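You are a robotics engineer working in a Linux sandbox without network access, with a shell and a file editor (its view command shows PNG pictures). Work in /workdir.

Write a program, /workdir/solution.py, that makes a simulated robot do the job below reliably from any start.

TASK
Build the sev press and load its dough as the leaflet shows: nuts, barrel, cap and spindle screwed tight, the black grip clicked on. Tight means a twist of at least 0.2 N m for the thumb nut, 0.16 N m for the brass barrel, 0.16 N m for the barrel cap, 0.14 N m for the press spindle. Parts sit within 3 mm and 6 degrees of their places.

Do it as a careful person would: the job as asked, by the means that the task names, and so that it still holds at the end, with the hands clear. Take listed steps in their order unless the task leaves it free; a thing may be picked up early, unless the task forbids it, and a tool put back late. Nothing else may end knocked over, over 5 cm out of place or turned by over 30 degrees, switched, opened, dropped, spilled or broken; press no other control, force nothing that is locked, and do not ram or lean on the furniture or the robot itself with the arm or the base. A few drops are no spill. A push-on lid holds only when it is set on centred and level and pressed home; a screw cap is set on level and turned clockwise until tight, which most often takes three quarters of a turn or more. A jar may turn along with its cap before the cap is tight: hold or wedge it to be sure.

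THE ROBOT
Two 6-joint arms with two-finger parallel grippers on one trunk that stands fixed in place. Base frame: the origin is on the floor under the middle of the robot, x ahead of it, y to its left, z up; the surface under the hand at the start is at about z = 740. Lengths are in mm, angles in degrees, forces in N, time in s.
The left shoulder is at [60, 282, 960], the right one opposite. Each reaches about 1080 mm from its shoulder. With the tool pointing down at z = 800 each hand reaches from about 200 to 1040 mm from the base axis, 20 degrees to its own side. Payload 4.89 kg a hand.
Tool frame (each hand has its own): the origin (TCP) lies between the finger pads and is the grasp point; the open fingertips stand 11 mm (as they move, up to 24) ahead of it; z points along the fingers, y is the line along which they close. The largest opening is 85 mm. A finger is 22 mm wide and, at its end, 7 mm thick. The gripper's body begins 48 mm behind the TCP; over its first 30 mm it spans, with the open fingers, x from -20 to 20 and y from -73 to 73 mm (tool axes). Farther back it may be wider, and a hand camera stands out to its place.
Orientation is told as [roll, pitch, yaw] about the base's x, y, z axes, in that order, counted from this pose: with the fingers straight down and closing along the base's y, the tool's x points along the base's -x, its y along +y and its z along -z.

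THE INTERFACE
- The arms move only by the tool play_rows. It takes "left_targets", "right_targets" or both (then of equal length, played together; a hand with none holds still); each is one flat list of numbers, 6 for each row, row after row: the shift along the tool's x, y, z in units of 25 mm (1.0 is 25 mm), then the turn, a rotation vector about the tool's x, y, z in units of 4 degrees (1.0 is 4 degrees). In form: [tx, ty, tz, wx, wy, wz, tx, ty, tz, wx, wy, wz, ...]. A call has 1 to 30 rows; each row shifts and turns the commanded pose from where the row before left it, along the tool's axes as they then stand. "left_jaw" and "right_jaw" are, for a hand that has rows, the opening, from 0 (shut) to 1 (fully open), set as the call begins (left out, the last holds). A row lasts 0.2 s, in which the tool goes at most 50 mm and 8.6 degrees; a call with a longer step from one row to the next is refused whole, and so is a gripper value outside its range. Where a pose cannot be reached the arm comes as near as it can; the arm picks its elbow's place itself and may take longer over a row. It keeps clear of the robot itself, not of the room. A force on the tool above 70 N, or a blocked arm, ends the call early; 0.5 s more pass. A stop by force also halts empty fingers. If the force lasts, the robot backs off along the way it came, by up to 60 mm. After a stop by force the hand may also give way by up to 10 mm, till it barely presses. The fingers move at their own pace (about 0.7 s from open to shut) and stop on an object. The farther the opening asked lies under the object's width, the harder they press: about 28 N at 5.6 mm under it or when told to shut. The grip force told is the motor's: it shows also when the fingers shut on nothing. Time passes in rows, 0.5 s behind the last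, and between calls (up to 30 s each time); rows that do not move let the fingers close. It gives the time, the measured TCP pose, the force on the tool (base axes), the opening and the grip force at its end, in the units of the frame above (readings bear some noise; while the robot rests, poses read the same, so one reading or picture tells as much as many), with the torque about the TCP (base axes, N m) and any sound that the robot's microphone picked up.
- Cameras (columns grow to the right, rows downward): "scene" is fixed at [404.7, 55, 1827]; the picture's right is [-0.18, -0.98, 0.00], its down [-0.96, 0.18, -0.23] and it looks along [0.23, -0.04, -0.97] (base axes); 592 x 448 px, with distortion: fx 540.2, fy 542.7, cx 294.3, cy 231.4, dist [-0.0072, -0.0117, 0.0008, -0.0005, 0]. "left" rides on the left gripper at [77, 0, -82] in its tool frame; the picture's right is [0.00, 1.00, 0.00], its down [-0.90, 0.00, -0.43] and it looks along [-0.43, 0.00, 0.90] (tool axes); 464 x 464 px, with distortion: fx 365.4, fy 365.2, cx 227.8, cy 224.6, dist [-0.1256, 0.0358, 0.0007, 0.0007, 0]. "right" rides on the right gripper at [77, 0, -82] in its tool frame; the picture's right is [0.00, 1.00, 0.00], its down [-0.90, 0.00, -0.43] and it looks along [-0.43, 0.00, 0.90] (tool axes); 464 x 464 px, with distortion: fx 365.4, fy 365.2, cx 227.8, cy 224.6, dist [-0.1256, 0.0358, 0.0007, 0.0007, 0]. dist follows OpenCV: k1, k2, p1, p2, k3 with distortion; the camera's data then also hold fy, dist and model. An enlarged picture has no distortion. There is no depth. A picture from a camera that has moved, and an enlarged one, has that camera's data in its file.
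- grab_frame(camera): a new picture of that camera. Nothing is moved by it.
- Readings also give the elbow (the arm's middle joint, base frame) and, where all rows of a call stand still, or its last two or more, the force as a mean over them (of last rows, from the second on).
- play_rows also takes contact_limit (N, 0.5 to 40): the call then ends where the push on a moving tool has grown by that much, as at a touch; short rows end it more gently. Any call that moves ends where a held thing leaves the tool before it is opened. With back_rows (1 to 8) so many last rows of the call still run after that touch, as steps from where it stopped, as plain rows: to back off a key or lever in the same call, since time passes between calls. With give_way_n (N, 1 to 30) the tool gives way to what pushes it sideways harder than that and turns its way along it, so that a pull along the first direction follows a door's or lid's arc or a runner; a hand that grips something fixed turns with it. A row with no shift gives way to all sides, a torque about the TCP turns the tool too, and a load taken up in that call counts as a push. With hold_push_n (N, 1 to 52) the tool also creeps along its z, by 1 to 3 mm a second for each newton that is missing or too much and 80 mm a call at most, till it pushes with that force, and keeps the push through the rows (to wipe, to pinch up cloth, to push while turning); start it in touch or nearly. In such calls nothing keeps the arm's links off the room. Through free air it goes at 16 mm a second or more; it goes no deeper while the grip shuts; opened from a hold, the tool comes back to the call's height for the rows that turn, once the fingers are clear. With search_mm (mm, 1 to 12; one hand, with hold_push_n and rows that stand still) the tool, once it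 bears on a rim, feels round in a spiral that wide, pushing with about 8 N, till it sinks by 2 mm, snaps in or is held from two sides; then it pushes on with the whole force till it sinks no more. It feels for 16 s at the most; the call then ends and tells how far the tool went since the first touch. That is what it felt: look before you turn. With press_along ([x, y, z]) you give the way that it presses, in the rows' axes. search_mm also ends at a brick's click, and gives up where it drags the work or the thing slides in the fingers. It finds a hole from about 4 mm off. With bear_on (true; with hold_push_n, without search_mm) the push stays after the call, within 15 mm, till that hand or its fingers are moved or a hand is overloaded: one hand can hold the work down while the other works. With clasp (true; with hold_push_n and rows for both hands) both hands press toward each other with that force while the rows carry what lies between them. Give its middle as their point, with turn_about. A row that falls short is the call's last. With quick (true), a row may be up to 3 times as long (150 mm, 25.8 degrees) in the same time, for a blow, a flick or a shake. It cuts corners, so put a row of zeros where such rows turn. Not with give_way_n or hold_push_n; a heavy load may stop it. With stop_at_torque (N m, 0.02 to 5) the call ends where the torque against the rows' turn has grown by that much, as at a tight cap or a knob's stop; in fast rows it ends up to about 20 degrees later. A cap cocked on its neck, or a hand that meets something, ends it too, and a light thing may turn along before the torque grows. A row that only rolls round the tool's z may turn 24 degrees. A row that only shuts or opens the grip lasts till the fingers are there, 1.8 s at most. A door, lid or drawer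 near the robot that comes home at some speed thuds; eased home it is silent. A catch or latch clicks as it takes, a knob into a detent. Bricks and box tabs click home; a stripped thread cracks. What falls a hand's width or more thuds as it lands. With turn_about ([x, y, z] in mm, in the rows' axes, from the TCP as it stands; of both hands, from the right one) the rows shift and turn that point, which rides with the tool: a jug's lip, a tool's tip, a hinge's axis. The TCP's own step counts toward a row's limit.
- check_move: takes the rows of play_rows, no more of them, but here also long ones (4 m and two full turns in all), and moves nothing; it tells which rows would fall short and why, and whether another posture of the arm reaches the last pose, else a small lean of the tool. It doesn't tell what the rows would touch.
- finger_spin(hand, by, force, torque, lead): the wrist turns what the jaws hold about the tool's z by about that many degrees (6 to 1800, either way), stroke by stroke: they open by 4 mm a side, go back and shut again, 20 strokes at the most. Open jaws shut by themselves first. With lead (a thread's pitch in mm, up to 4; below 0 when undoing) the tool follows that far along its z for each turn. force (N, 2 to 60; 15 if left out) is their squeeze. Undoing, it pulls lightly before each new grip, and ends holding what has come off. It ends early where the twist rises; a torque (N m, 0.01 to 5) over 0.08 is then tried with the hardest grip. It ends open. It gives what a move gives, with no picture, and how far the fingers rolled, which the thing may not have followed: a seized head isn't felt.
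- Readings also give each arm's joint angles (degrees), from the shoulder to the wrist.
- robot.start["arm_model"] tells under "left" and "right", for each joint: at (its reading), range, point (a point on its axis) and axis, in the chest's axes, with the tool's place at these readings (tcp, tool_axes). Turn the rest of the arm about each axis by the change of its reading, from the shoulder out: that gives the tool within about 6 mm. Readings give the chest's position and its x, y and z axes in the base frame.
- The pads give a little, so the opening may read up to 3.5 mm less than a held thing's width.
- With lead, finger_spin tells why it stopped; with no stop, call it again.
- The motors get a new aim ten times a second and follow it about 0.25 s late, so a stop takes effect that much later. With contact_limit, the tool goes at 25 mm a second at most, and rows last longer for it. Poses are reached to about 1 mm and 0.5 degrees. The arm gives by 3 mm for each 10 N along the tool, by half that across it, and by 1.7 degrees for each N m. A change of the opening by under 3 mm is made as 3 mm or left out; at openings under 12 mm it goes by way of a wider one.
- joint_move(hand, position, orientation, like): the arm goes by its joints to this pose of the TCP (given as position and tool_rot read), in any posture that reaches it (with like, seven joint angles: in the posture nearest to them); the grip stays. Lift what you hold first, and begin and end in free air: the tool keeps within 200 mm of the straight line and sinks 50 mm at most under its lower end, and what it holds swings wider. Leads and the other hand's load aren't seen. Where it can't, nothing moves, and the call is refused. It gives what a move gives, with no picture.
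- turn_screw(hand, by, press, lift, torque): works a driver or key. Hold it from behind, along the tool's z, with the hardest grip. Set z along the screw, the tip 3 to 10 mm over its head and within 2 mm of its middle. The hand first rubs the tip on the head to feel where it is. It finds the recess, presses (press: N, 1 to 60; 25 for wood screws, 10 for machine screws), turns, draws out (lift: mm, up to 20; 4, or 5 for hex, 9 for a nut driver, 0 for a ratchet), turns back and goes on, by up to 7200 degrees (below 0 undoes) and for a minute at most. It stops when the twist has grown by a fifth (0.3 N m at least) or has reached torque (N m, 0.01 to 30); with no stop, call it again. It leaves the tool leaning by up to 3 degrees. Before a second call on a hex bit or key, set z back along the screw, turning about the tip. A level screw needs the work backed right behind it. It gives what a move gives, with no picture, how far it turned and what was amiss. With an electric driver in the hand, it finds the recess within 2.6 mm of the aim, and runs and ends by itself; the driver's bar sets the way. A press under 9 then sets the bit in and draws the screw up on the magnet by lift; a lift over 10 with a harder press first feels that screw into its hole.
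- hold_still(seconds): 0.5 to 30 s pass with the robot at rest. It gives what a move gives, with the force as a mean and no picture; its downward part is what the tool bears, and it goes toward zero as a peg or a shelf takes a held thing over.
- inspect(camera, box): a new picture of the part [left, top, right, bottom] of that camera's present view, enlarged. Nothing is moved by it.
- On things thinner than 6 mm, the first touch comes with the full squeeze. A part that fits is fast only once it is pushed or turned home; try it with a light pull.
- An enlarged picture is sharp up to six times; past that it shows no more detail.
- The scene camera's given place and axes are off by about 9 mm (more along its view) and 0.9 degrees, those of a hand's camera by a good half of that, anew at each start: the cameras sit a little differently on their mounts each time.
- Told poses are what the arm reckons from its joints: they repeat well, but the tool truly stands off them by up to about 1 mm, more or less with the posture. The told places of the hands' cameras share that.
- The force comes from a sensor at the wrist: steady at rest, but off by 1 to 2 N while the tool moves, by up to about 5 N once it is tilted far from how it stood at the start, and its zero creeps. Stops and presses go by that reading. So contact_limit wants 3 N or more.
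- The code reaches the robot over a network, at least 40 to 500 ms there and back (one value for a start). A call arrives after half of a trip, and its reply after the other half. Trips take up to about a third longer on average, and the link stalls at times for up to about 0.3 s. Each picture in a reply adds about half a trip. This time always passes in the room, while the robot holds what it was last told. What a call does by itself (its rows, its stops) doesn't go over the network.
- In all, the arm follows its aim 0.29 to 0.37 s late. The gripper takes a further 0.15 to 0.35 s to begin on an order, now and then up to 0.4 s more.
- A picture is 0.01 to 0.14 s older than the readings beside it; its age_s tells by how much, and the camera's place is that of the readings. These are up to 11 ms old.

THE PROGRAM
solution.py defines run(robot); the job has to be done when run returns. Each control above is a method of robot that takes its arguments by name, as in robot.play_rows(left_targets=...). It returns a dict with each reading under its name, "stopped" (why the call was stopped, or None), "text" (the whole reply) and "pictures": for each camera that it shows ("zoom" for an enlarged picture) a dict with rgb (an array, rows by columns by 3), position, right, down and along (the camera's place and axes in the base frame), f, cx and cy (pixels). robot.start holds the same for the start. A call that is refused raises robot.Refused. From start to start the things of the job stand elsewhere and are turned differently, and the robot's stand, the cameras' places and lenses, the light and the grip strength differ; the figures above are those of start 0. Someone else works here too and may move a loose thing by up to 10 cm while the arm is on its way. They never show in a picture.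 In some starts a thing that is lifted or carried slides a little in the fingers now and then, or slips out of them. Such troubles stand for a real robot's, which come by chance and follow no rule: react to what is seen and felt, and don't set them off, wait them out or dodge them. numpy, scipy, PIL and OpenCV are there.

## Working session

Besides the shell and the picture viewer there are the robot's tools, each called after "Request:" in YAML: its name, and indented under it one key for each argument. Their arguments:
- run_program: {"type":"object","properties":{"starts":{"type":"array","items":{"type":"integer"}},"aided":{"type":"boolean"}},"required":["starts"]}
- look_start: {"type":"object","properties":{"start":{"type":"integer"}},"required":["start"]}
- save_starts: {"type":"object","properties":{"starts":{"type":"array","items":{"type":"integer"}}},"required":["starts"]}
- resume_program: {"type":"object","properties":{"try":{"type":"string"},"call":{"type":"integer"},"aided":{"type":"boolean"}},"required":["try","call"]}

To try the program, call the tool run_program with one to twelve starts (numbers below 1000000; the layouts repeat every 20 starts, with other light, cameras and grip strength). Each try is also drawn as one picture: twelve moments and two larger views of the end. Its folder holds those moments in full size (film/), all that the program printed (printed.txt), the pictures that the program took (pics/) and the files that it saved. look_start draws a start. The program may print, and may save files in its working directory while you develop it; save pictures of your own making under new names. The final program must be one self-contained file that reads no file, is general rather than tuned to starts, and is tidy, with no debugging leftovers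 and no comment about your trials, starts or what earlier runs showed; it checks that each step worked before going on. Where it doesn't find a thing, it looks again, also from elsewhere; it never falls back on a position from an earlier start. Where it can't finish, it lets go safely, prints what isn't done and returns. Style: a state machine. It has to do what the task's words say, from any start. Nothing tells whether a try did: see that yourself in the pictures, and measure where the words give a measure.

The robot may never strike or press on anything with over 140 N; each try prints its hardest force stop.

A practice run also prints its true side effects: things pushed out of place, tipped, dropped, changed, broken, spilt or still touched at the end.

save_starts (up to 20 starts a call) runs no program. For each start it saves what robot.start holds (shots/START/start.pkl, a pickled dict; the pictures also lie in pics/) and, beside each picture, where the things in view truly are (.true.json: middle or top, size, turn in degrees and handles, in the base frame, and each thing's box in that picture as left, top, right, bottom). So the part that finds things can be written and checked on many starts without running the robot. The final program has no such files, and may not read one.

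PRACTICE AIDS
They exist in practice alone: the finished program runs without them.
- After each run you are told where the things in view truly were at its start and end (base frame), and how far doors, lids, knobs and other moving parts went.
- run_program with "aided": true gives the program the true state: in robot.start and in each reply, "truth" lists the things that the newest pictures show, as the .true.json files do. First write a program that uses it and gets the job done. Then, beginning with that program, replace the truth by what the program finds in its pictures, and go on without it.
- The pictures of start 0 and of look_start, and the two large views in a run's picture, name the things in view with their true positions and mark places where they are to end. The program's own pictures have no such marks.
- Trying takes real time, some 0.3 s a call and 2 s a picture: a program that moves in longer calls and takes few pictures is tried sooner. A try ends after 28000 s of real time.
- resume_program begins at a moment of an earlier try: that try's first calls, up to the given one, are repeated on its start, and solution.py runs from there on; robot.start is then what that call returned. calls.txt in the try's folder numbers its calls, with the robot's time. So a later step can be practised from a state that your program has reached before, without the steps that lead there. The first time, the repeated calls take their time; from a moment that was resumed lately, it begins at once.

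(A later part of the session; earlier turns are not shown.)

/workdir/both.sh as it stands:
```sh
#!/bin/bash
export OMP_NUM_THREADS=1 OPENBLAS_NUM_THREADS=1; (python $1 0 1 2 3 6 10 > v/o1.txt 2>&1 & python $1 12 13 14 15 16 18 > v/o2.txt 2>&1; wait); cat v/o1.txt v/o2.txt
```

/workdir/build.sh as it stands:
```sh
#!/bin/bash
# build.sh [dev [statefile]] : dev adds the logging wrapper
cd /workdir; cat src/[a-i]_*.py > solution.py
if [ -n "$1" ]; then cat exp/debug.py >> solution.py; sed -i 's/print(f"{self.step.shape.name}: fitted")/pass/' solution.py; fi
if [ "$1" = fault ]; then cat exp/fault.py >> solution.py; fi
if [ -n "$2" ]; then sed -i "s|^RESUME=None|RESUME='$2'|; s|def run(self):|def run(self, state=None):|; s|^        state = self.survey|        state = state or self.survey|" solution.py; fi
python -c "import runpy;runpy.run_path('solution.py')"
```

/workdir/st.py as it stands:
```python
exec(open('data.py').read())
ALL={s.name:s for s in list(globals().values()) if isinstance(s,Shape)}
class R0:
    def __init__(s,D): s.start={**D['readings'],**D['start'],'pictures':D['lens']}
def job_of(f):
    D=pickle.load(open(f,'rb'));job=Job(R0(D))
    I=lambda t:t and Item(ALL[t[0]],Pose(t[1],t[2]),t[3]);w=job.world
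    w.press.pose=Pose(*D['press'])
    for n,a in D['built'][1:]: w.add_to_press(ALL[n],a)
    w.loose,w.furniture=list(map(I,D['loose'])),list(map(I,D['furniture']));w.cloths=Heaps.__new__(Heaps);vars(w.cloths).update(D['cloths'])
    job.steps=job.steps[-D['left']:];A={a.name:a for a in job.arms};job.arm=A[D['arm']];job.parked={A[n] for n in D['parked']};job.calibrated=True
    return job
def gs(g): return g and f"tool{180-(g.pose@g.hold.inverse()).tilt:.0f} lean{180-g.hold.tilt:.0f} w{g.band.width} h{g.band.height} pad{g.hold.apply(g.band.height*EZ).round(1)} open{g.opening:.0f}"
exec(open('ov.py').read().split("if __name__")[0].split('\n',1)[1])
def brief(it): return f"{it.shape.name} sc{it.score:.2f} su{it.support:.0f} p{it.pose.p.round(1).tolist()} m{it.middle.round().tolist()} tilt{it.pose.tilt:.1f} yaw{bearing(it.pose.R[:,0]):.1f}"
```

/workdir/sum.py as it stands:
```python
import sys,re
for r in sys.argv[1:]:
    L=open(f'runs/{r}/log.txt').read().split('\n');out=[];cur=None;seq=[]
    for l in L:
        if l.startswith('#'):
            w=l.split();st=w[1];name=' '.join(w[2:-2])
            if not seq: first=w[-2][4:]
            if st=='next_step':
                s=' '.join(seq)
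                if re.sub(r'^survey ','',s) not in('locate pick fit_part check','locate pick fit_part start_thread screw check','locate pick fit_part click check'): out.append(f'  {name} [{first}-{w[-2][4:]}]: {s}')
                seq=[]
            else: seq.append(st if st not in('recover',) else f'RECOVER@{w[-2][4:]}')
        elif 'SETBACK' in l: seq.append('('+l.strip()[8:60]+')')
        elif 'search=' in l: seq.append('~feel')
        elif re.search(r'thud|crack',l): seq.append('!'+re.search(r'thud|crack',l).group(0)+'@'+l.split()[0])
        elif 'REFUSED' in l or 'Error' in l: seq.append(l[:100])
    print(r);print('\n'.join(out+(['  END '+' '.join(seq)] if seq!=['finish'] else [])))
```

```bash
cd /workdir && time ./both.sh mock.py | cut -c1-230
```

```text
== layout 0
   catch dish t80: survey locate pick/l fit_part check
   cradle t197: locate [tilt10 tool10 lean0 w68 h5 open82] pick/l fit_part check
   thumb nut t501: locate [tilt90 tool40 lean50 w25.8 h9.5 open40] pick/l set_down locate pick/l fit_part start_thread screw check
   press spindle t787: locate [tilt78 tool18 lean60 w25.4 h51.5 open39] pick/r fit_part start_thread check screw check
The press is built and loaded.
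   finish | sim 828s calls 505 real 11s
== layout 1
   catch dish t77: survey locate pick/l fit_part check
   thumb nut t497: locate [tilt90 tool50 lean40 w25.8 h9.5 open40] pick/l set_down locate pick/r fit_part start_thread screw check
   brass barrel t601: locate [tilt16 tool9 lean10 w49.4 h48 open63] pick/r set_down locate pick/l fit_part start_thread screw check
   dough roll t687: locate pick/r set_down locate pick/l fit_part check
      !! press spindle in board [849.  -8. 779.] pick
   press spindle t885: locate [tilt79 tool1 lean80 w25.4 h51.5 open39] pick/r set_down locate [tilt79 tool29 lean50 w25.4 h51.5 open39] pick/l fit_part start_thread check screw check
The press is built and loaded.
   finish | sim 927s calls 562 real 15s
== layout 2
   catch dish t80: survey locate pick/l fit_part check
   cradle t195: locate [tilt9 tool9 lean0 w68 h5 open82] pick/l fit_part check
   steel die t506: locate [tilt19 tool19 lean0 w48.8 h9.5 open63] pick/r fit_part check
      !! press spindle in spindle holder [719. -45. 820.] pick
The press is built and loaded.
   finish | sim 797s calls 486 real 10s
== layout 3
   catch dish t80: survey locate pick/l fit_part check
   cradle t195: locate [tilt7 tool7 lean0 w68 h5 open82] pick/l fit_part check
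   steel die t505: locate [tilt20 tool20 lean0 w48.8 h9.5 open63] pick/r fit_part check
   press spindle t765: locate [tilt80 tool41 lean40 w25.4 h51.5 open39] pick/r fit_part start_thread check screw check
The press is built and loaded.
   finish | sim 809s calls 492 real 11s
== layout 6
   catch dish t80: survey locate pick/l fit_part check
   leg sleeve t172: locate [tilt90 tool40 lean50 w18 h33 open32] pick/l fit_part check
   dough roll t645: locate pick/r set_down locate pick/l fit_part check
   press spindle t820: locate [tilt80 tool20 lean60 w25.4 h51.5 open39] pick/l fit_part start_thread check screw check
The press is built and loaded.
   finish | sim 861s calls 520 real 14s
== layout 10
   catch dish t79: survey locate pick/l fit_part check
   cradle t192: locate [tilt8 tool8 lean0 w68 h5 open82] pick/l fit_part check
   dough roll t638: locate [tilt90 tool40 lean50 w38 h30 open52] pick/r set_down locate pick/l fit_part check
   white piston t670: locate [tilt161 tool19 lean0 w41 h16.5 open55] pick/r fit_part check
   press spindle t809: locate [tilt79 tool39 lean40 w25.4 h51.5 open39] pick/r fit_part start_thread check screw check
The press is built and loaded.
   finish | sim 857s calls 521 real 11s
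== layout 12
   catch dish t79: survey locate pick/l fit_part check
   cradle t193: locate [tilt7 tool7 lean0 w68 h5 open82] pick/l fit_part check
   steel die t504: locate [tilt19 tool19 lean0 w48.8 h9.5 open63] pick/r fit_part check
      !! press spindle in spindle holder [719. -95. 820.] pick
The press is built and loaded.
   finish | sim 797s calls 487 real 10s
== layout 13
   catch dish t80: survey locate pick/l fit_part check
   cradle t197: locate [tilt7 tool7 lean0 w68 h5 open82] pick/l fit_part check
      !! press spindle in board [ 726. -176.  776.] pick
   press spindle t763: locate [tilt79 tool39 lean40 w10 h63.5 open24] pick/r fit_part start_thread check screw check
   black hand grip t802: locate [tilt29 tool19 lean10 w55 h19 open69] pick/r fit_part click check
The press is built and loaded.
   finish | sim 806s calls 491 real 12s
== layout 14
   catch dish t79: survey locate pick/l fit_part check
   cradle t193: locate [tilt7 tool7 lean0 w68 h5 open82] pick/l fit_part check
   steel die t504: locate [tilt18 tool18 lean0 w48.8 h9.5 open63] pick/r fit_part check
   brass barrel t555: locate [tilt14 tool14 lean0 w49.4 h48 open63] pick/r fit_part start_thread screw check
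   white piston t627: locate [tilt24 tool24 lean0 w41 h16.5 open55] pick/r fit_part check
   press spindle t767: locate [tilt95 tool35 lean60 w25.4 h51.5 open39] pick/r fit_part start_thread check screw check
The press is built and loaded.
   finish | sim 810s calls 492 real 11s
== layout 15
   catch dish t80: survey locate pick/l fit_part check
   cradle t195: locate [tilt7 tool7 lean0 w68 h5 open82] pick/l fit_part check
   thumb nut t528: locate [tilt180 tool40 lean140 w25.8 h9.5 open40] pick/l set_down locate [tilt90 tool40 lean50 w25.8 h9.5 open40] pick/r set_down locate pick/r fit_part start_thread screw check
   press spindle t811: locate [tilt68 tool28 lean40 w25.4 h51.5 open39] pick/r fit_part start_thread check screw check
The press is built and loaded.
   finish | sim 855s calls 520 real 13s
== layout 16
   catch dish t81: survey locate pick/l fit_part check
   leg sleeve t175: locate [tilt90 tool40 lean50 w18 h33 open32] pick/l fit_part check
   cradle t202: locate [tilt8 tool8 lean0 w68 h5 open82] pick/l fit_part check
   thumb nut t484: locate [tilt46 tool46 lean0 w25.8 h9.5 open40] pick/l fit_part start_thread screw check
   press spindle t793: locate [tilt94 tool6 lean100 w25.4 h51.5 open39] pick/r set_down locate [tilt79 tool29 lean50 w25.4 h51.5 open39] pick/r fit_part start_thread check screw check
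The press is built and loaded.
   finish | sim 836s calls 505 real 14s
== layout 18
   catch dish t79: survey locate pick/l fit_part check
   cradle t193: locate [tilt5 tool5 lean0 w68 h5 open82] pick/l fit_part check
   steel die t505: locate [tilt21 tool21 lean0 w48.8 h9.5 open63] pick/r fit_part check
   brass barrel t556: locate [tilt15 tool15 lean0 w49.4 h48 open63] pick/r fit_part start_thread screw check
   press spindle t791: locate [tilt93 tool7 lean100 w25.4 h51.5 open33] pick/r set_down locate [tilt79 tool29 lean50 w25.4 h51.5 open39] pick/l fit_part start_thread check screw check
The press is built and loaded.
   finish | sim 836s calls 507 real 14s
real	1m15.370s
user	2m27.154s
sys	0m0.348s
```

```bash
cd /workdir && ./build.sh dev && cp -r src src_021
```

```text
(no output)
```

Request:
run_program:
  starts: [65,71,79,70,77,62,66,80,75,68]

```text
start 65: the program ran to its end; ended at 919 s after 501 calls; force stops 0; side effects: none; picture: runs/021_start65/film.png
truly, at the start (base frame, mm): press base middle [706.0, 94.0, 774.0], turned -100.0 degrees; catch dish middle [765.0, 260.0, 761.0], turned -90.0 degrees; leg sleeve middle [635.0, 240.0, 770.0], turned -90.0 degrees; leg sleeve middle [589.0, 391.0, 770.0], turned -34.0 degrees; leg sleeve middle [700.0, 307.0, 770.0], turned -173.0 degrees; three-armed cradle middle [758.0, 433.0, 763.0], turned -139.0 degrees; steel die middle [585.0, -95.0, 755.0], turned -90.0 degrees; dough roll middle [782.0, -286.0, 768.0], turned 146.0 degrees; white piston middle [675.0, -95.0, 760.0], turned -90.0 degrees; thumb nut middle [575.0, 240.0, 756.0], turned -90.0 degrees; thumb nut middle [577.0, 313.0, 756.0], turned 77.0 degrees; thumb nut middle [552.0, 444.0, 756.0], turned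 -16.0 degrees; brass barrel middle [670.0, -279.0, 782.0], turned -111.0 degrees; barrel cap middle [554.0, -185.0, 759.0], turned 34.0 degrees; press spindle middle [744.0, -96.0, 759.0], turned -129.0 degrees; black hand grip middle [407.0, -265.0, 753.0], turned 176.0 degrees
truly, at the end (base frame, mm): press base middle [705.0, 94.0, 774.0], turned -100.0 degrees; catch dish middle [705.0, 94.0, 764.0], turned -92.0 degrees; leg sleeve middle [685.0, 150.0, 773.0], turned -62.0 degrees; leg sleeve middle [666.0, 48.0, 773.0], turned -79.0 degrees; leg sleeve middle [765.0, 84.0, 773.0], turned 134.0 degrees; three-armed cradle middle [695.0, 82.0, 801.0], turned 140.0 degrees; thumb nut middle [685.0, 151.0, 809.0], turned -114.0 degrees; thumb nut middle [765.0, 84.0, 809.0], turned 48.0 degrees; thumb nut middle [667.0, 48.0, 809.0], turned -69.0 degrees; brass barrel middle [705.0, 94.0, 835.0], turned -82.0 degrees; barrel cap middle [705.0, 94.0, 871.0], turned 63.0 degrees; black hand grip middle [705.0, 94.0, 937.0], turned -160.0 degrees; yellow t-shirt middle [633.0, -541.0, 772.0], its own corners (two of the hem, then the upper outer ends) [[554.0, -545.0, 741.0], [626.0, -537.0, 741.0], [682.0, -639.0, 741.0], [578.0, -464.0, 741.0]], the middle of its top edge [717.0, -564.0, 745.0], 21% lying open; blue napkin middle [642.0, 668.0, 765.0], its own corners [[600.0, 676.0, 741.0], [638.0, 778.0, 741.0], [592.0, 687.0, 789.0], [707.0, 544.0, 743.0]], 21% lying open; leg board middle [680.0, 345.0, 748.0], turned -90.0 degrees
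The press is built and loaded.
time 918.6 calls 501

start 71: the program ran to its end; ended at 1087 s after 544 calls; force stops 0; side effects: none; picture: runs/021_start71/film.png
truly, at the start (base frame, mm): press base middle [707.0, 81.0, 774.0], turned 45.0 degrees; catch dish middle [815.0, 260.0, 761.0], turned -90.0 degrees; leg sleeve middle [628.0, 431.0, 770.0], turned -9.0 degrees; leg sleeve middle [769.0, 335.0, 770.0], turned 175.0 degrees; leg sleeve middle [681.0, 393.0, 770.0], turned 66.0 degrees; three-armed cradle middle [819.0, 449.0, 762.0], turned 62.0 degrees; steel die middle [618.0, -88.0, 755.0], turned -16.0 degrees; dough roll middle [711.0, -192.0, 768.0], turned 74.0 degrees; white piston middle [739.0, -98.0, 760.0], turned -72.0 degrees; thumb nut middle [625.0, 240.0, 756.0], turned -90.0 degrees; thumb nut middle [625.0, 300.0, 756.0], turned -90.0 degrees; thumb nut middle [729.0, 253.0, 756.0], turned -41.0 degrees; brass barrel middle [659.0, -282.0, 782.0], turned -138.0 degrees; barrel cap middle [640.0, -185.0, 759.0], turned -90.0 degrees; press spindle middle [849.0, -66.0, 760.0], turned -79.0 degrees; black hand grip middle [538.0, -250.0, 753.0], turned -34.0 degrees
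truly, at the end (base frame, mm): press base middle [706.0, 81.0, 774.0], turned 44.0 degrees; catch dish middle [706.0, 81.0, 764.0], turned -105.0 degrees; leg sleeve middle [764.0, 96.0, 773.0], turned -46.0 degrees; leg sleeve middle [690.0, 24.0, 773.0], turned 146.0 degrees; leg sleeve middle [665.0, 124.0, 773.0], turned 99.0 degrees; three-armed cradle middle [696.0, 93.0, 801.0], turned 44.0 degrees; thumb nut middle [690.0, 24.0, 809.0], turned -119.0 degrees; thumb nut middle [765.0, 96.0, 809.0], turned -104.0 degrees; thumb nut middle [665.0, 124.0, 809.0], turned -75.0 degrees; brass barrel middle [706.0, 82.0, 835.0], turned -104.0 degrees; barrel cap middle [706.0, 82.0, 871.0], turned -69.0 degrees; black hand grip middle [706.0, 82.0, 937.0], turned -15.0 degrees; yellow t-shirt middle [683.0, -541.0, 772.0], its own corners (two of the hem, then the upper outer ends) [[604.0, -545.0, 741.0], [676.0, -537.0, 741.0], [732.0, -639.0, 741.0], [628.0, -464.0, 741.0]], the middle of its top edge [767.0, -564.0, 745.0], 21% lying open; blue napkin middle [692.0, 668.0, 765.0], its own corners [[650.0, 676.0, 741.0], [688.0, 778.0, 741.0], [642.0, 687.0, 789.0], [757.0, 544.0, 743.0]], 21% lying open
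catch dish: it is not where it was seen
The press is built and loaded.
time 1087.0 calls 544

start 79: the program ran to its end; ended at 1137 s after 590 calls; force stops 0; side effects: none; picture: runs/021_start79/film.png
truly, at the start (base frame, mm): press base middle [738.0, -40.0, 774.0], turned -80.0 degrees; catch dish middle [815.0, 160.0, 761.0], turned -90.0 degrees; leg sleeve middle [723.0, 147.0, 770.0], turned -158.0 degrees; leg sleeve middle [748.0, 220.0, 770.0], turned 81.0 degrees; leg sleeve middle [647.0, 333.0, 770.0], turned -164.0 degrees; three-armed cradle middle [823.0, 350.0, 762.0], turned -173.0 degrees; steel die middle [658.0, -207.0, 755.0], turned 111.0 degrees; dough roll middle [807.0, -371.0, 768.0], turned 46.0 degrees; white piston middle [725.0, -195.0, 760.0], turned -90.0 degrees; thumb nut middle [621.0, 119.0, 756.0], turned 21.0 degrees; thumb nut middle [625.0, 200.0, 756.0], turned -90.0 degrees; thumb nut middle [625.0, 260.0, 756.0], turned -90.0 degrees; brass barrel middle [729.0, -322.0, 782.0], turned 102.0 degrees; barrel cap middle [640.0, -285.0, 759.0], turned -90.0 degrees; press spindle middle [796.0, -200.0, 759.0], turned 151.0 degrees; black hand grip middle [522.0, -388.0, 753.0], turned -19.0 degrees
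truly, at the end (base frame, mm): press base middle [737.0, -40.0, 774.0], turned -80.0 degrees; catch dish middle [737.0, -40.0, 764.0], turned -125.0 degrees; leg sleeve middle [796.0, -30.0, 773.0], turned -162.0 degrees; leg sleeve middle [716.0, -96.0, 773.0], turned 65.0 degrees; leg sleeve middle [699.0, 6.0, 773.0], turned 130.0 degrees; three-armed cradle middle [732.0, -55.0, 801.0], turned 160.0 degrees; thumb nut middle [717.0, -96.0, 809.0], turned 1.0 degrees; thumb nut middle [699.0, 6.0, 809.0], turned -105.0 degrees; thumb nut middle [796.0, -30.0, 809.0], turned -117.0 degrees; brass barrel middle [737.0, -40.0, 835.0], turned 133.0 degrees; barrel cap middle [737.0, -40.0, 871.0], turned -57.0 degrees; black hand grip middle [737.0, -40.0, 937.0], turned 10.0 degrees; blue napkin middle [692.0, 568.0, 765.0], its own corners [[650.0, 576.0, 741.0], [688.0, 678.0, 741.0], [642.0, 587.0, 789.0], [757.0, 444.0, 743.0]], 21% lying open; yellow t-shirt middle [683.0, -641.0, 772.0], its own corners (two of the hem, then the upper outer ends) [[604.0, -645.0, 741.0], [676.0, -637.0, 741.0], [732.0, -739.0, 741.0], [628.0, -564.0, 741.0]], the middle of its top edge [767.0, -664.0, 745.0], 21% lying open
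cradle: it did not come up with the hand
cradle: it did not come up with the hand
The press is built and loaded.
time 1137.0 calls 590

start 70: the program ran to its end; ended at 1056 s after 518 calls; force stops 0; side effects: none; picture: runs/021_start70/film.png
truly, at the start (base frame, mm): press base middle [750.0, 98.0, 774.0], turned -87.0 degrees; catch dish middle [815.0, 260.0, 761.0], turned -90.0 degrees; leg sleeve middle [676.0, 255.0, 770.0], turned 160.0 degrees; leg sleeve middle [750.0, 267.0, 770.0], turned 38.0 degrees; leg sleeve middle [678.0, 301.0, 770.0], turned 94.0 degrees; three-armed cradle middle [824.0, 412.0, 761.0], turned -128.0 degrees; steel die middle [604.0, -97.0, 755.0], turned -38.0 degrees; dough roll middle [909.0, -182.0, 759.0], turned -88.0 degrees; white piston middle [803.0, -37.0, 756.0], turned 17.0 degrees; thumb nut middle [625.0, 240.0, 756.0], turned -90.0 degrees; thumb nut middle [625.0, 300.0, 756.0], turned -90.0 degrees; thumb nut middle [625.0, 342.0, 756.0], turned -21.0 degrees; brass barrel middle [676.0, -263.0, 782.0], turned 87.0 degrees; barrel cap middle [640.0, -185.0, 759.0], turned -90.0 degrees; press spindle middle [767.0, -96.0, 760.0], turned 36.0 degrees; black hand grip middle [561.0, -223.0, 753.0], turned 88.0 degrees
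truly, at the end (base frame, mm): press base middle [750.0, 98.0, 774.0], turned -87.0 degrees; catch dish middle [750.0, 98.0, 764.0], turned -90.0 degrees; leg sleeve middle [723.0, 45.0, 773.0], turned 135.0 degrees; leg sleeve middle [718.0, 148.0, 773.0], turned 70.0 degrees; leg sleeve middle [810.0, 101.0, 773.0], turned 68.0 degrees; three-armed cradle middle [744.0, 85.0, 801.0], turned 153.0 degrees; white piston middle [750.0, 98.0, 854.0], turned 14.0 degrees; thumb nut middle [723.0, 44.0, 809.0], turned -118.0 degrees; thumb nut middle [810.0, 101.0, 809.0], turned -101.0 degrees; thumb nut middle [717.0, 148.0, 809.0], turned -38.0 degrees; brass barrel middle [750.0, 98.0, 835.0], turned 122.0 degrees; barrel cap middle [750.0, 98.0, 871.0], turned -74.0 degrees; black hand grip middle [750.0, 98.0, 937.0], turned 108.0 degrees; yellow t-shirt middle [683.0, -541.0, 772.0], its own corners (two of the hem, then the upper outer ends) [[604.0, -545.0, 741.0], [676.0, -537.0, 741.0], [732.0, -639.0, 741.0], [628.0, -464.0, 741.0]], the middle of its top edge [767.0, -564.0, 745.0], 21% lying open; blue napkin middle [692.0, 668.0, 765.0], its own corners [[650.0, 676.0, 741.0], [688.0, 778.0, 741.0], [642.0, 687.0, 789.0], [757.0, 544.0, 743.0]], 21% lying open
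The press is built and loaded.
time 1055.8 calls 518

start 77: the program ran to its end; ended at 928 s after 545 calls; force stops 0; side effects: none; picture: runs/021_start77/film.png
truly, at the start (base frame, mm): press base middle [704.0, 32.0, 774.0], turned 165.0 degrees; catch dish middle [765.0, 210.0, 761.0], turned -90.0 degrees; leg sleeve middle [651.0, 428.0, 770.0], turned 115.0 degrees; leg sleeve middle [586.0, 376.0, 770.0], turned -165.0 degrees; leg sleeve middle [667.0, 244.0, 770.0], turned 125.0 degrees; three-armed cradle middle [788.0, 393.0, 760.0], turned -124.0 degrees; steel die middle [604.0, -150.0, 755.0], turned 153.0 degrees; dough roll middle [761.0, -355.0, 768.0], turned 86.0 degrees; white piston middle [675.0, -145.0, 760.0], turned -90.0 degrees; thumb nut middle [575.0, 190.0, 756.0], turned -90.0 degrees; thumb nut middle [575.0, 250.0, 756.0], turned -90.0 degrees; thumb nut middle [575.0, 310.0, 756.0], turned -90.0 degrees; brass barrel middle [615.0, -350.0, 782.0], turned 100.0 degrees; barrel cap middle [590.0, -235.0, 759.0], turned -90.0 degrees; press spindle middle [736.0, -134.0, 760.0], turned 33.0 degrees; black hand grip middle [441.0, -245.0, 753.0], turned -24.0 degrees
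truly, at the end (base frame, mm): press base middle [703.0, 32.0, 774.0], turned 165.0 degrees; catch dish middle [703.0, 32.0, 764.0], turned -134.0 degrees; leg sleeve middle [661.0, 74.0, 773.0], turned 24.0 degrees; leg sleeve middle [761.0, 47.0, 773.0], turned 160.0 degrees; leg sleeve middle [688.0, -26.0, 773.0], turned 107.0 degrees; three-armed cradle middle [699.0, 17.0, 801.0], turned 165.0 degrees; white piston middle [703.0, 31.0, 854.0], turned -81.0 degrees; thumb nut middle [661.0, 74.0, 809.0], turned -100.0 degrees; thumb nut middle [688.0, -26.0, 809.0], turned -119.0 degrees; thumb nut middle [761.0, 47.0, 809.0], turned -117.0 degrees; brass barrel middle [703.0, 31.0, 835.0], turned 134.0 degrees; barrel cap middle [703.0, 31.0, 871.0], turned -56.0 degrees; press spindle middle [703.0, 31.0, 900.0], turned -156.0 degrees; black hand grip middle [703.0, 31.0, 937.0], turned -1.0 degrees; yellow t-shirt middle [633.0, -591.0, 772.0], its own corners (two of the hem, then the upper outer ends) [[554.0, -595.0, 741.0], [626.0, -587.0, 741.0], [682.0, -689.0, 741.0], [578.0, -514.0, 741.0]], the middle of its top edge [717.0, -614.0, 745.0], 21% lying open; leg board middle [680.0, 295.0, 748.0], turned -90.0 degrees
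thumb nut: a move was stopped (stopped in row 9 (left hand): the held thing left the tool; the commanded pose is now the measured one)
The press is built and loaded.
time 928.2 calls 545

start 62: the program ran to its end; ended at 1097 s after 542 calls; force stops 0; side effects: none; picture: runs/021_start62/film.png
truly, at the start (base frame, mm): press base middle [638.0, 153.0, 774.0], turned -87.0 degrees; catch dish middle [692.0, 313.0, 761.0], turned 34.0 degrees; leg sleeve middle [587.0, 284.0, 770.0], turned -89.0 degrees; leg sleeve middle [558.0, 456.0, 770.0], turned 138.0 degrees; leg sleeve middle [614.0, 436.0, 770.0], turned 21.0 degrees; three-armed cradle middle [722.0, 470.0, 760.0], turned -114.0 degrees; steel die middle [490.0, -24.0, 753.0], turned -50.0 degrees; dough roll middle [609.0, -247.0, 768.0], turned 87.0 degrees; white piston middle [606.0, -44.0, 760.0], turned 139.0 degrees; thumb nut middle [527.0, 282.0, 756.0], turned -89.0 degrees; thumb nut middle [526.0, 342.0, 756.0], turned -89.0 degrees; thumb nut middle [514.0, 434.0, 756.0], turned -53.0 degrees; brass barrel middle [685.0, -227.0, 782.0], turned -153.0 degrees; barrel cap middle [540.0, -135.0, 759.0], turned -90.0 degrees; press spindle middle [720.0, -45.0, 783.0], turned -90.0 degrees; black hand grip middle [380.0, -166.0, 753.0], turned 109.0 degrees
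truly, at the end (base frame, mm): press base middle [638.0, 153.0, 774.0], turned -87.0 degrees; catch dish middle [638.0, 153.0, 764.0], turned 36.0 degrees; leg sleeve middle [698.0, 155.0, 773.0], turned -113.0 degrees; leg sleeve middle [611.0, 99.0, 773.0], turned 99.0 degrees; leg sleeve middle [606.0, 203.0, 773.0], turned 31.0 degrees; three-armed cradle middle [654.0, 153.0, 801.0], turned -87.0 degrees; thumb nut middle [611.0, 99.0, 809.0], turned -25.0 degrees; thumb nut middle [698.0, 156.0, 809.0], turned -117.0 degrees; thumb nut middle [605.0, 203.0, 809.0], turned -87.0 degrees; brass barrel middle [639.0, 152.0, 836.0], turned -117.0 degrees; barrel cap middle [639.0, 152.0, 872.0], turned -67.0 degrees; black hand grip middle [639.0, 152.0, 937.0], turned 124.0 degrees; yellow t-shirt middle [583.0, -491.0, 772.0], its own corners (two of the hem, then the upper outer ends) [[504.0, -495.0, 741.0], [576.0, -487.0, 741.0], [632.0, -589.0, 741.0], [528.0, -414.0, 741.0]], the middle of its top edge [667.0, -514.0, 745.0], 21% lying open; leg board middle [630.0, 390.0, 748.0], turned -89.0 degrees; blue napkin middle [592.0, 718.0, 765.0], its own corners [[550.0, 726.0, 741.0], [588.0, 828.0, 741.0], [542.0, 737.0, 789.0], [657.0, 594.0, 743.0]], 21% lying open
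thumb nut: it is not where it was seen
The press is built and loaded.
time 1097.0 calls 542

start 66: the program ran to its end; ended at 1134 s after 696 calls; force stops 0; side effects: none; picture: runs/021_start66/film.png
truly, at the start (base frame, mm): press base middle [739.0, 143.0, 774.0], turned -18.0 degrees; catch dish middle [815.0, 310.0, 761.0], turned -90.0 degrees; leg sleeve middle [748.0, 562.0, 748.0], turned 1.0 degrees; leg sleeve middle [711.0, 390.0, 770.0], turned -10.0 degrees; leg sleeve middle [702.0, 513.0, 770.0], turned -75.0 degrees; three-armed cradle middle [795.0, 445.0, 764.0], turned -90.0 degrees; steel die middle [635.0, -45.0, 755.0], turned -90.0 degrees; dough roll middle [775.0, -256.0, 768.0], turned 59.0 degrees; white piston middle [725.0, -45.0, 760.0], turned -90.0 degrees; thumb nut middle [625.0, 290.0, 756.0], turned -90.0 degrees; thumb nut middle [625.0, 350.0, 756.0], turned -90.0 degrees; thumb nut middle [627.0, 476.0, 756.0], turned 118.0 degrees; brass barrel middle [809.0, -137.0, 782.0], turned -84.0 degrees; barrel cap middle [640.0, -135.0, 759.0], turned -90.0 degrees; press spindle middle [827.0, 60.0, 751.0], turned -61.0 degrees; black hand grip middle [547.0, -140.0, 753.0], turned -28.0 degrees
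truly, at the end (base frame, mm): press base middle [740.0, 142.0, 774.0], turned -19.0 degrees; catch dish middle [740.0, 142.0, 764.0], turned -77.0 degrees; leg sleeve middle [760.0, 198.0, 773.0], turned 108.0 degrees; leg sleeve middle [682.0, 131.0, 773.0], turned -38.0 degrees; leg sleeve middle [779.0, 97.0, 773.0], turned -103.0 degrees; three-armed cradle middle [751.0, 130.0, 801.0], turned -139.0 degrees; thumb nut middle [760.0, 198.0, 809.0], turned -107.0 degrees; thumb nut middle [779.0, 96.0, 809.0], turned -112.0 degrees; thumb nut middle [681.0, 130.0, 809.0], turned 72.0 degrees; brass barrel middle [741.0, 141.0, 835.0], turned -67.0 degrees; barrel cap middle [741.0, 141.0, 871.0], turned 8.0 degrees; press spindle middle [741.0, 141.0, 900.0], turned 45.0 degrees; black hand grip middle [741.0, 141.0, 937.0], turned -4.0 degrees; yellow t-shirt middle [683.0, -491.0, 772.0], its own corners (two of the hem, then the upper outer ends) [[604.0, -495.0, 741.0], [676.0, -487.0, 741.0], [732.0, -589.0, 741.0], [628.0, -414.0, 741.0]], the middle of its top edge [767.0, -514.0, 745.0], 21% lying open; leg board middle [730.0, 395.0, 748.0], turned -90.0 degrees
steel die: it is not where it was seen
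dough roll: the fingers did not close on it
barrel cap: a move was stopped (stopped in row 7 (right hand): the held thing left the tool; the commanded pose is now the measured one)
barrel cap: a move was stopped (stopped in row 5 (right hand): the held thing left the tool; the commanded pose is now the measured one)
The press is built and loaded.
time 1134.4 calls 696

start 80: the program ran to its end; ended at 992 s after 593 calls; force stops 0; side effects: none; picture: runs/021_start80/film.png
truly, at the start (base frame, mm): press base middle [744.0, 36.0, 774.0], turned -112.0 degrees; catch dish middle [752.0, 244.0, 761.0], turned 102.0 degrees; leg sleeve middle [673.0, 207.0, 770.0], turned -170.0 degrees; leg sleeve middle [630.0, 314.0, 770.0], turned 122.0 degrees; leg sleeve middle [666.0, 318.0, 770.0], turned 6.0 degrees; three-armed cradle middle [806.0, 393.0, 763.0], turned -150.0 degrees; steel die middle [635.0, -145.0, 755.0], turned -90.0 degrees; dough roll middle [721.0, -237.0, 768.0], turned 71.0 degrees; white piston middle [725.0, -145.0, 760.0], turned -90.0 degrees; thumb nut middle [625.0, 190.0, 756.0], turned -90.0 degrees; thumb nut middle [625.0, 250.0, 756.0], turned -90.0 degrees; thumb nut middle [581.0, 402.0, 752.0], turned 87.0 degrees; brass barrel middle [818.0, -330.0, 782.0], turned -13.0 degrees; barrel cap middle [640.0, -215.0, 759.0], turned -172.0 degrees; press spindle middle [842.0, -136.0, 760.0], turned -86.0 degrees; black hand grip middle [628.0, -291.0, 762.0], turned 83.0 degrees
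truly, at the end (base frame, mm): press base middle [744.0, 37.0, 774.0], turned -112.0 degrees; catch dish middle [743.0, 37.0, 764.0], turned 113.0 degrees; leg sleeve middle [799.0, 15.0, 773.0], turned 136.0 degrees; leg sleeve middle [697.0, 0.0, 773.0], turned 46.0 degrees; leg sleeve middle [735.0, 96.0, 773.0], turned 20.0 degrees; three-armed cradle middle [732.0, 27.0, 801.0], turned 128.0 degrees; white piston middle [744.0, 37.0, 854.0], turned -68.0 degrees; thumb nut middle [735.0, 96.0, 809.0], turned -107.0 degrees; thumb nut middle [697.0, -1.0, 809.0], turned -119.0 degrees; thumb nut middle [799.0, 15.0, 809.0], turned 120.0 degrees; brass barrel middle [743.0, 36.0, 835.0], turned 26.0 degrees; barrel cap middle [743.0, 36.0, 871.0], turned -144.0 degrees; press spindle middle [743.0, 36.0, 900.0], turned 136.0 degrees; black hand grip middle [743.0, 36.0, 937.0], turned 113.0 degrees; yellow t-shirt middle [683.0, -591.0, 772.0], its own corners (two of the hem, then the upper outer ends) [[604.0, -595.0, 741.0], [676.0, -587.0, 741.0], [732.0, -689.0, 741.0], [628.0, -514.0, 741.0]], the middle of its top edge [767.0, -614.0, 745.0], 21% lying open; blue napkin middle [692.0, 618.0, 765.0], its own corners [[650.0, 626.0, 741.0], [688.0, 728.0, 741.0], [642.0, 637.0, 789.0], [757.0, 494.0, 743.0]], 21% lying open
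catch dish: it is not where it was seen
leg sleeve: a move was stopped (stopped in row 7 (left hand): the held thing left the tool; the commanded pose is now the measured one)
The press is built and loaded.
time 991.8 calls 593

start 75: the program ran to its end; ended at 1054 s after 572 calls; force stops 0; side effects: none; picture: runs/021_start75/film.png
truly, at the start (base frame, mm): press base middle [708.0, 114.0, 774.0], turned -91.0 degrees; catch dish middle [765.0, 260.0, 761.0], turned -90.0 degrees; leg sleeve middle [652.0, 245.0, 770.0], turned -168.0 degrees; leg sleeve middle [614.0, 439.0, 770.0], turned -152.0 degrees; leg sleeve middle [589.0, 394.0, 770.0], turned -176.0 degrees; three-armed cradle middle [794.0, 415.0, 759.0], turned 18.0 degrees; steel die middle [548.0, -88.0, 755.0], turned -1.0 degrees; dough roll middle [752.0, -204.0, 768.0], turned -110.0 degrees; white piston middle [675.0, -95.0, 760.0], turned -90.0 degrees; thumb nut middle [586.0, 222.0, 756.0], turned 44.0 degrees; thumb nut middle [575.0, 300.0, 756.0], turned -90.0 degrees; thumb nut middle [518.0, 378.0, 747.0], turned 64.0 degrees; brass barrel middle [772.0, -299.0, 782.0], turned 179.0 degrees; barrel cap middle [565.0, -190.0, 759.0], turned 169.0 degrees; press spindle middle [610.0, -56.0, 757.0], turned 76.0 degrees; black hand grip middle [450.0, -231.0, 753.0], turned 11.0 degrees
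truly, at the end (base frame, mm): press base middle [706.0, 114.0, 774.0], turned -91.0 degrees; catch dish middle [706.0, 114.0, 764.0], turned -90.0 degrees; leg sleeve middle [678.0, 167.0, 773.0], turned -142.0 degrees; leg sleeve middle [675.0, 63.0, 773.0], turned 156.0 degrees; leg sleeve middle [766.0, 113.0, 773.0], turned 143.0 degrees; three-armed cradle middle [699.0, 127.0, 801.0], turned 28.0 degrees; thumb nut middle [676.0, 63.0, 809.0], turned 20.0 degrees; thumb nut middle [766.0, 113.0, 809.0], turned -116.0 degrees; thumb nut middle [677.0, 166.0, 809.0], turned 60.0 degrees; brass barrel middle [706.0, 114.0, 835.0], turned -142.0 degrees; barrel cap middle [706.0, 114.0, 871.0], turned -168.0 degrees; black hand grip middle [706.0, 114.0, 937.0], turned 30.0 degrees; yellow t-shirt middle [633.0, -541.0, 772.0], its own corners (two of the hem, then the upper outer ends) [[554.0, -545.0, 741.0], [626.0, -537.0, 741.0], [682.0, -639.0, 741.0], [578.0, -464.0, 741.0]], the middle of its top edge [717.0, -564.0, 745.0], 21% lying open; blue napkin middle [642.0, 668.0, 765.0], its own corners [[600.0, 676.0, 741.0], [638.0, 778.0, 741.0], [592.0, 687.0, 789.0], [707.0, 544.0, 743.0]], 21% lying open; leg board middle [680.0, 345.0, 748.0], turned -90.0 degrees
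dough roll: it is not where it was seen
The press is built and loaded.
time 1053.7 calls 572

start 68: the program ran to its end; ended at 951 s after 498 calls; force stops 0; side effects: none; picture: runs/021_start68/film.png
truly, at the start (base frame, mm): press base middle [667.0, 21.0, 774.0], turned -101.0 degrees; catch dish middle [765.0, 224.0, 761.0], turned -86.0 degrees; leg sleeve middle [637.0, 195.0, 770.0], turned -86.0 degrees; leg sleeve middle [638.0, 375.0, 770.0], turned 0.0 degrees; leg sleeve middle [701.0, 269.0, 770.0], turned 93.0 degrees; three-armed cradle middle [759.0, 401.0, 762.0], turned -148.0 degrees; steel die middle [602.0, -138.0, 755.0], turned -100.0 degrees; dough roll middle [659.0, -222.0, 768.0], turned -156.0 degrees; white piston middle [675.0, -145.0, 760.0], turned -90.0 degrees; thumb nut middle [588.0, 170.0, 756.0], turned 78.0 degrees; thumb nut middle [573.0, 251.0, 756.0], turned -86.0 degrees; thumb nut middle [537.0, 352.0, 756.0], turned 84.0 degrees; brass barrel middle [807.0, -305.0, 782.0], turned 21.0 degrees; barrel cap middle [557.0, -225.0, 759.0], turned 42.0 degrees; press spindle middle [770.0, -145.0, 783.0], turned -90.0 degrees; black hand grip middle [460.0, -347.0, 753.0], turned -29.0 degrees
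truly, at the end (base frame, mm): press base middle [667.0, 21.0, 774.0], turned -102.0 degrees; catch dish middle [667.0, 21.0, 764.0], turned -95.0 degrees; leg sleeve middle [626.0, -23.0, 773.0], turned -116.0 degrees; leg sleeve middle [648.0, 78.0, 773.0], turned 11.0 degrees; leg sleeve middle [725.0, 8.0, 773.0], turned 55.0 degrees; three-armed cradle middle [657.0, 10.0, 801.0], turned 138.0 degrees; thumb nut middle [648.0, 78.0, 809.0], turned 48.0 degrees; thumb nut middle [626.0, -24.0, 809.0], turned -119.0 degrees; thumb nut middle [725.0, 8.0, 809.0], turned 27.0 degrees; brass barrel middle [667.0, 21.0, 835.0], turned 48.0 degrees; barrel cap middle [667.0, 21.0, 871.0], turned 71.0 degrees; black hand grip middle [667.0, 21.0, 937.0], turned 3.0 degrees; yellow t-shirt middle [633.0, -590.0, 772.0], its own corners (two of the hem, then the upper outer ends) [[554.0, -595.0, 741.0], [626.0, -587.0, 741.0], [682.0, -689.0, 741.0], [579.0, -513.0, 741.0]], the middle of its top edge [717.0, -613.0, 745.0], 21% lying open; blue napkin middle [641.0, 618.0, 765.0], its own corners [[600.0, 626.0, 741.0], [638.0, 728.0, 741.0], [592.0, 637.0, 789.0], [707.0, 494.0, 743.0]], 21% lying open; leg board middle [674.0, 303.0, 748.0], turned -86.0 degrees
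The press is built and loaded.
time 950.9 calls 498
```

```bash
cd /workdir; R=$(cd runs; ls -d 021_*); python sum.py $R | cut -c1-420; python tw.py $R | cut -c1-200; ls runs/021_start65
```

```text
021_start62
  thumb nut [206-291]: locate pick locate (it is not where it was seen) RECOVER@216 survey locate pick fit_part start_thread screw check
021_start65
  press spindle [426-474]: locate pick fit_part start_thread check screw check
021_start66
  thumb nut [205-264]: locate pick fit_part start_thread ~feel check screw check
  steel die [312-365]: locate (it is not where it was seen) RECOVER@317 survey locate pick fit_part check
  dough roll [397-476]: locate pick set_down locate pick (the fingers did not close on it) RECOVER@423 survey locate pick fit_part check
  barrel cap [499-620]: locate pick fit_part (a move was stopped (stopped in row 7 (right hand): t) RECOVER@512 survey locate pick fit_part (a move was stopped (stopped in row 5 (right hand): t) RECOVER@556 survey locate pick fit_part start_thread screw check
  press spindle [620-668]: locate pick fit_part start_thread check screw check
021_start68

021_start70
  dough roll [345-385]: locate pick set_down locate pick fit_part check
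  press spindle [441-489]: locate pick fit_part start_thread check screw check
021_start71
  catch dish [0-105]: survey locate pick locate (it is not where it was seen) RECOVER@55 survey locate pick fit_part check
  press spindle [468-516]: locate pick fit_part start_thread check screw check
021_start75
  leg sleeve [111-140]: locate pick fit_part ~feel check
  thumb nut [160-231]: locate pick set_down locate pick set_down locate pick fit_part start_thread screw check
  dough roll [381-442]: locate pick locate (it is not where it was seen) RECOVER@391 survey locate pick fit_part check
  press spindle [497-545]: locate pick fit_part start_thread check screw check
021_start77
  thumb nut [250-343]: locate pick fit_part !thud@260 (a move was stopped (stopped in row 9 (left hand): th) RECOVER@263 survey locate pick fit_part start_thread screw check
  press spindle [473-520]: locate pick fit_part ~feel start_thread check screw check
021_start79
  cradle [131-246]: locate pick (it did not come up with the hand) RECOVER@148 survey locate pick (it did not come up with the hand) RECOVER@191 survey locate pick fit_part check
  press spindle [513-562]: locate pick fit_part start_thread check screw check
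021_start80
  catch dish [0-105]: survey locate pick locate (it is not where it was seen) RECOVER@55 survey locate pick fit_part check
  leg sleeve [126-189]: locate pick fit_part (a move was stopped (stopped in row 7 (left hand): th) RECOVER@139 survey locate pick fit_part check
  thumb nut [329-389]: locate pick set_down locate pick fit_part start_thread screw check
  press spindle [520-565]: locate pick fit_part start_thread check screw check
021_start62 nut rise0.1 4 3 -22 39 /1391 | nut rise0.0 2 4 -22 35 /1408 | nut rise0.0 4 3 -25 38 /1373 | barrel rise0.0 4 -20 28 /630 | cap rise0.0 4 -22 29 /624 | spindle rise0.0 3 -18 24 25 /1175 | 
    least: {'calibrate_cameras': (0.8, 'base'), 'locate': (0.15, 'nut'), 'pick': (0.59, 'nut'), 'pick1': (0.09, 'nut'), 'see_load': (0.28, 'cradle'), 'see_press': (0.46, 'press'), 'check': (0.55, 'sle
021_start65 nut rise0.0 4 3 -23 37 /1413 | nut rise0.0 3 2 -26 39 /1406 | nut rise0.0 3 4 -23 40 /1384 | barrel rise0.0 -18 6 26 30 /633 | cap rise0.0 4 -19 30 /625 | spindle rise0.0 -18 22 25 29 /122
    least: {'calibrate_cameras': (0.79, 'base'), 'locate': (0.58, 'spindle'), 'pick': (0.61, 'spindle'), 'pick1': (0.6, 'die'), 'see_load': (0.46, 'spindle'), 'see_press': (0.49, 'press'), 'check': (0
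021_start66 nut rise0.0 2 2 -21 39 /1359 | nut rise6.8 nostop | nut rise0.0 1 4 -27 44 /1363 | nut rise0.0 4 5 -22 39 /1365 | barrel rise-0.1 5 -22 30 /625 | cap rise0.0 6 -17 29 32 /626 | spindle ris
    least: {'calibrate_cameras': (0.8, 'base'), 'locate': (0.34, 'die'), 'pick': (0.64, 'roll'), 'pick1': (0.61, 'spindle'), 'see_load': (0.44, 'cradle'), 'see_press': (0.51, 'press'), 'check': (0.39,
021_start68 nut rise0.0 11 5 27 34 /1378 | nut rise0.0 3 3 -22 43 /1357 | nut rise0.0 3 3 10 67 /1353 | barrel rise0.0 4 -24 30 /625 | cap rise0.0 5 -21 32 /624 | spindle rise0.1 4 -21 26 27 /1170 | s
    least: {'calibrate_cameras': (0.83, 'base'), 'locate': (0.69, 'cradle'), 'pick': (0.69, 'cradle'), 'pick1': (0.65, 'cradle'), 'see_load': (0.47, 'cradle'), 'see_press': (0.49, 'press'), 'check': (
021_start70 nut rise0.0 4 5 -23 38 /1428 | nut rise0.0 5 2 -25 40 /1410 | nut rise0.0 4 4 -22 35 /1399 | barrel rise0.1 1 -21 30 /628 | cap rise0.0 5 -8 31 /625 | spindle rise0.1 5 -12 25 31 /1217 | s
    least: {'calibrate_cameras': (0.82, 'base'), 'locate': (0.66, 'cradle'), 'pick': (0.64, 'spindle'), 'pick1': (0.34, 'spindle'), 'see_load': (0.6, 'nut'), 'see_press': (0.45, 'press'), 'check': (0.
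021_start71 nut rise0.0 0 2 -22 33 /1416 | nut rise0.0 0 1 -21 39 /1407 | nut rise0.0 3 2 -22 35 /1401 | barrel rise0.0 -1 -26 25 /623 | cap rise0.0 -1 -28 26 /624 | spindle rise0.0 -2 -1 -26 23 /1215
    least: {'calibrate_cameras': (0.86, 'base'), 'locate': (0.24, 'dish'), 'pick': (0.61, 'dish'), 'pick1': (0.11, 'dish'), 'see_load': (0.44, 'barrel'), 'see_press': (0.46, 'press'), 'check': (0.57, 
021_start75 nut rise0.0 3 3 -23 41 /1376 | nut rise-0.1 1 3 -23 34 /1406 | nut rise0.0 3 2 -25 35 /1413 | barrel rise0.1 3 -22 32 /628 | cap rise0.0 3 -22 32 /623 | spindle rise0.1 4 4 -14 30 /1211 | 
    least: {'calibrate_cameras': (0.84, 'base'), 'locate': (0.18, 'roll'), 'pick': (0.59, 'roll'), 'pick1': (0.09, 'roll'), 'see_load': (0.38, 'nut'), 'see_press': (0.46, 'press'), 'check': (0.57, 'sp
021_start77 nut rise0.0 0 2 -4 39 /1358 | nut rise0.0 3 3 -22 39 /1360 | nut rise0.0 2 -2 -18 31 /1409 | barrel rise0.0 6 -22 32 /625 | cap rise0.0 6 -20 32 /626 | spindle rise0.1 5 3 -20 28 /1217 | s
    least: {'calibrate_cameras': (0.78, 'base'), 'locate': (0.64, 'spindle'), 'pick': (0.66, 'spindle'), 'pick1': (0.59, 'roll'), 'see_load': (0.21, 'nut'), 'see_press': (0.47, 'press'), 'check': (0.4
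021_start79 nut rise0.0 3 3 -21 39 /1393 | nut rise0.0 3 4 -23 39 /1371 | nut rise0.0 2 3 -21 38 /1405 | barrel rise0.0 5 -20 29 /624 | cap rise0.1 5 -23 30 /623 | spindle rise0.1 20 23 24 29 /1224 | 
    least: {'calibrate_cameras': (0.81, 'base'), 'locate': (0.57, 'spindle'), 'pick': (0.62, 'spindle'), 'pick1': (0.64, 'die'), 'see_load': (0.31, 'cradle'), 'see_press': (0.47, 'press'), 'check': (0
021_start80 nut rise0.0 4 4 -18 40 /1358 | nut rise0.0 4 4 -20 39 /1361 | nut rise0.0 4 4 -1 61 /1356 | barrel rise0.0 3 -24 28 /625 | cap rise0.0 5 -24 33 /624 | spindle rise0.0 2 2 -19 26 /1209 | sn
    least: {'calibrate_cameras': (0.85, 'base'), 'locate': (0.19, 'dish'), 'pick': (0.62, 'dish'), 'pick1': (0.11, 'dish'), 'see_load': (0.41, 'sleeve'), 'see_press': (0.57, 'press'), 'check': (0.54, 
calls.txt
film
film.png
log.txt
pics
printed.txt
solution.py
state111.pkl
state120.pkl
state135.pkl
state147.pkl
state159.pkl
state168.pkl
state202.pkl
state211.pkl
state247.pkl
state256.pkl
state293.pkl
state303.pkl
state313.pkl
state322.pkl
state348.pkl
state358.pkl
state371.pkl
state380.pkl
state393.pkl
state403.pkl
state426.pkl
state435.pkl
state45.pkl
state474.pkl
state483.pkl
state55.pkl
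state68.pkl
state77.pkl
state89.pkl
state98.pkl
views.pkl
```

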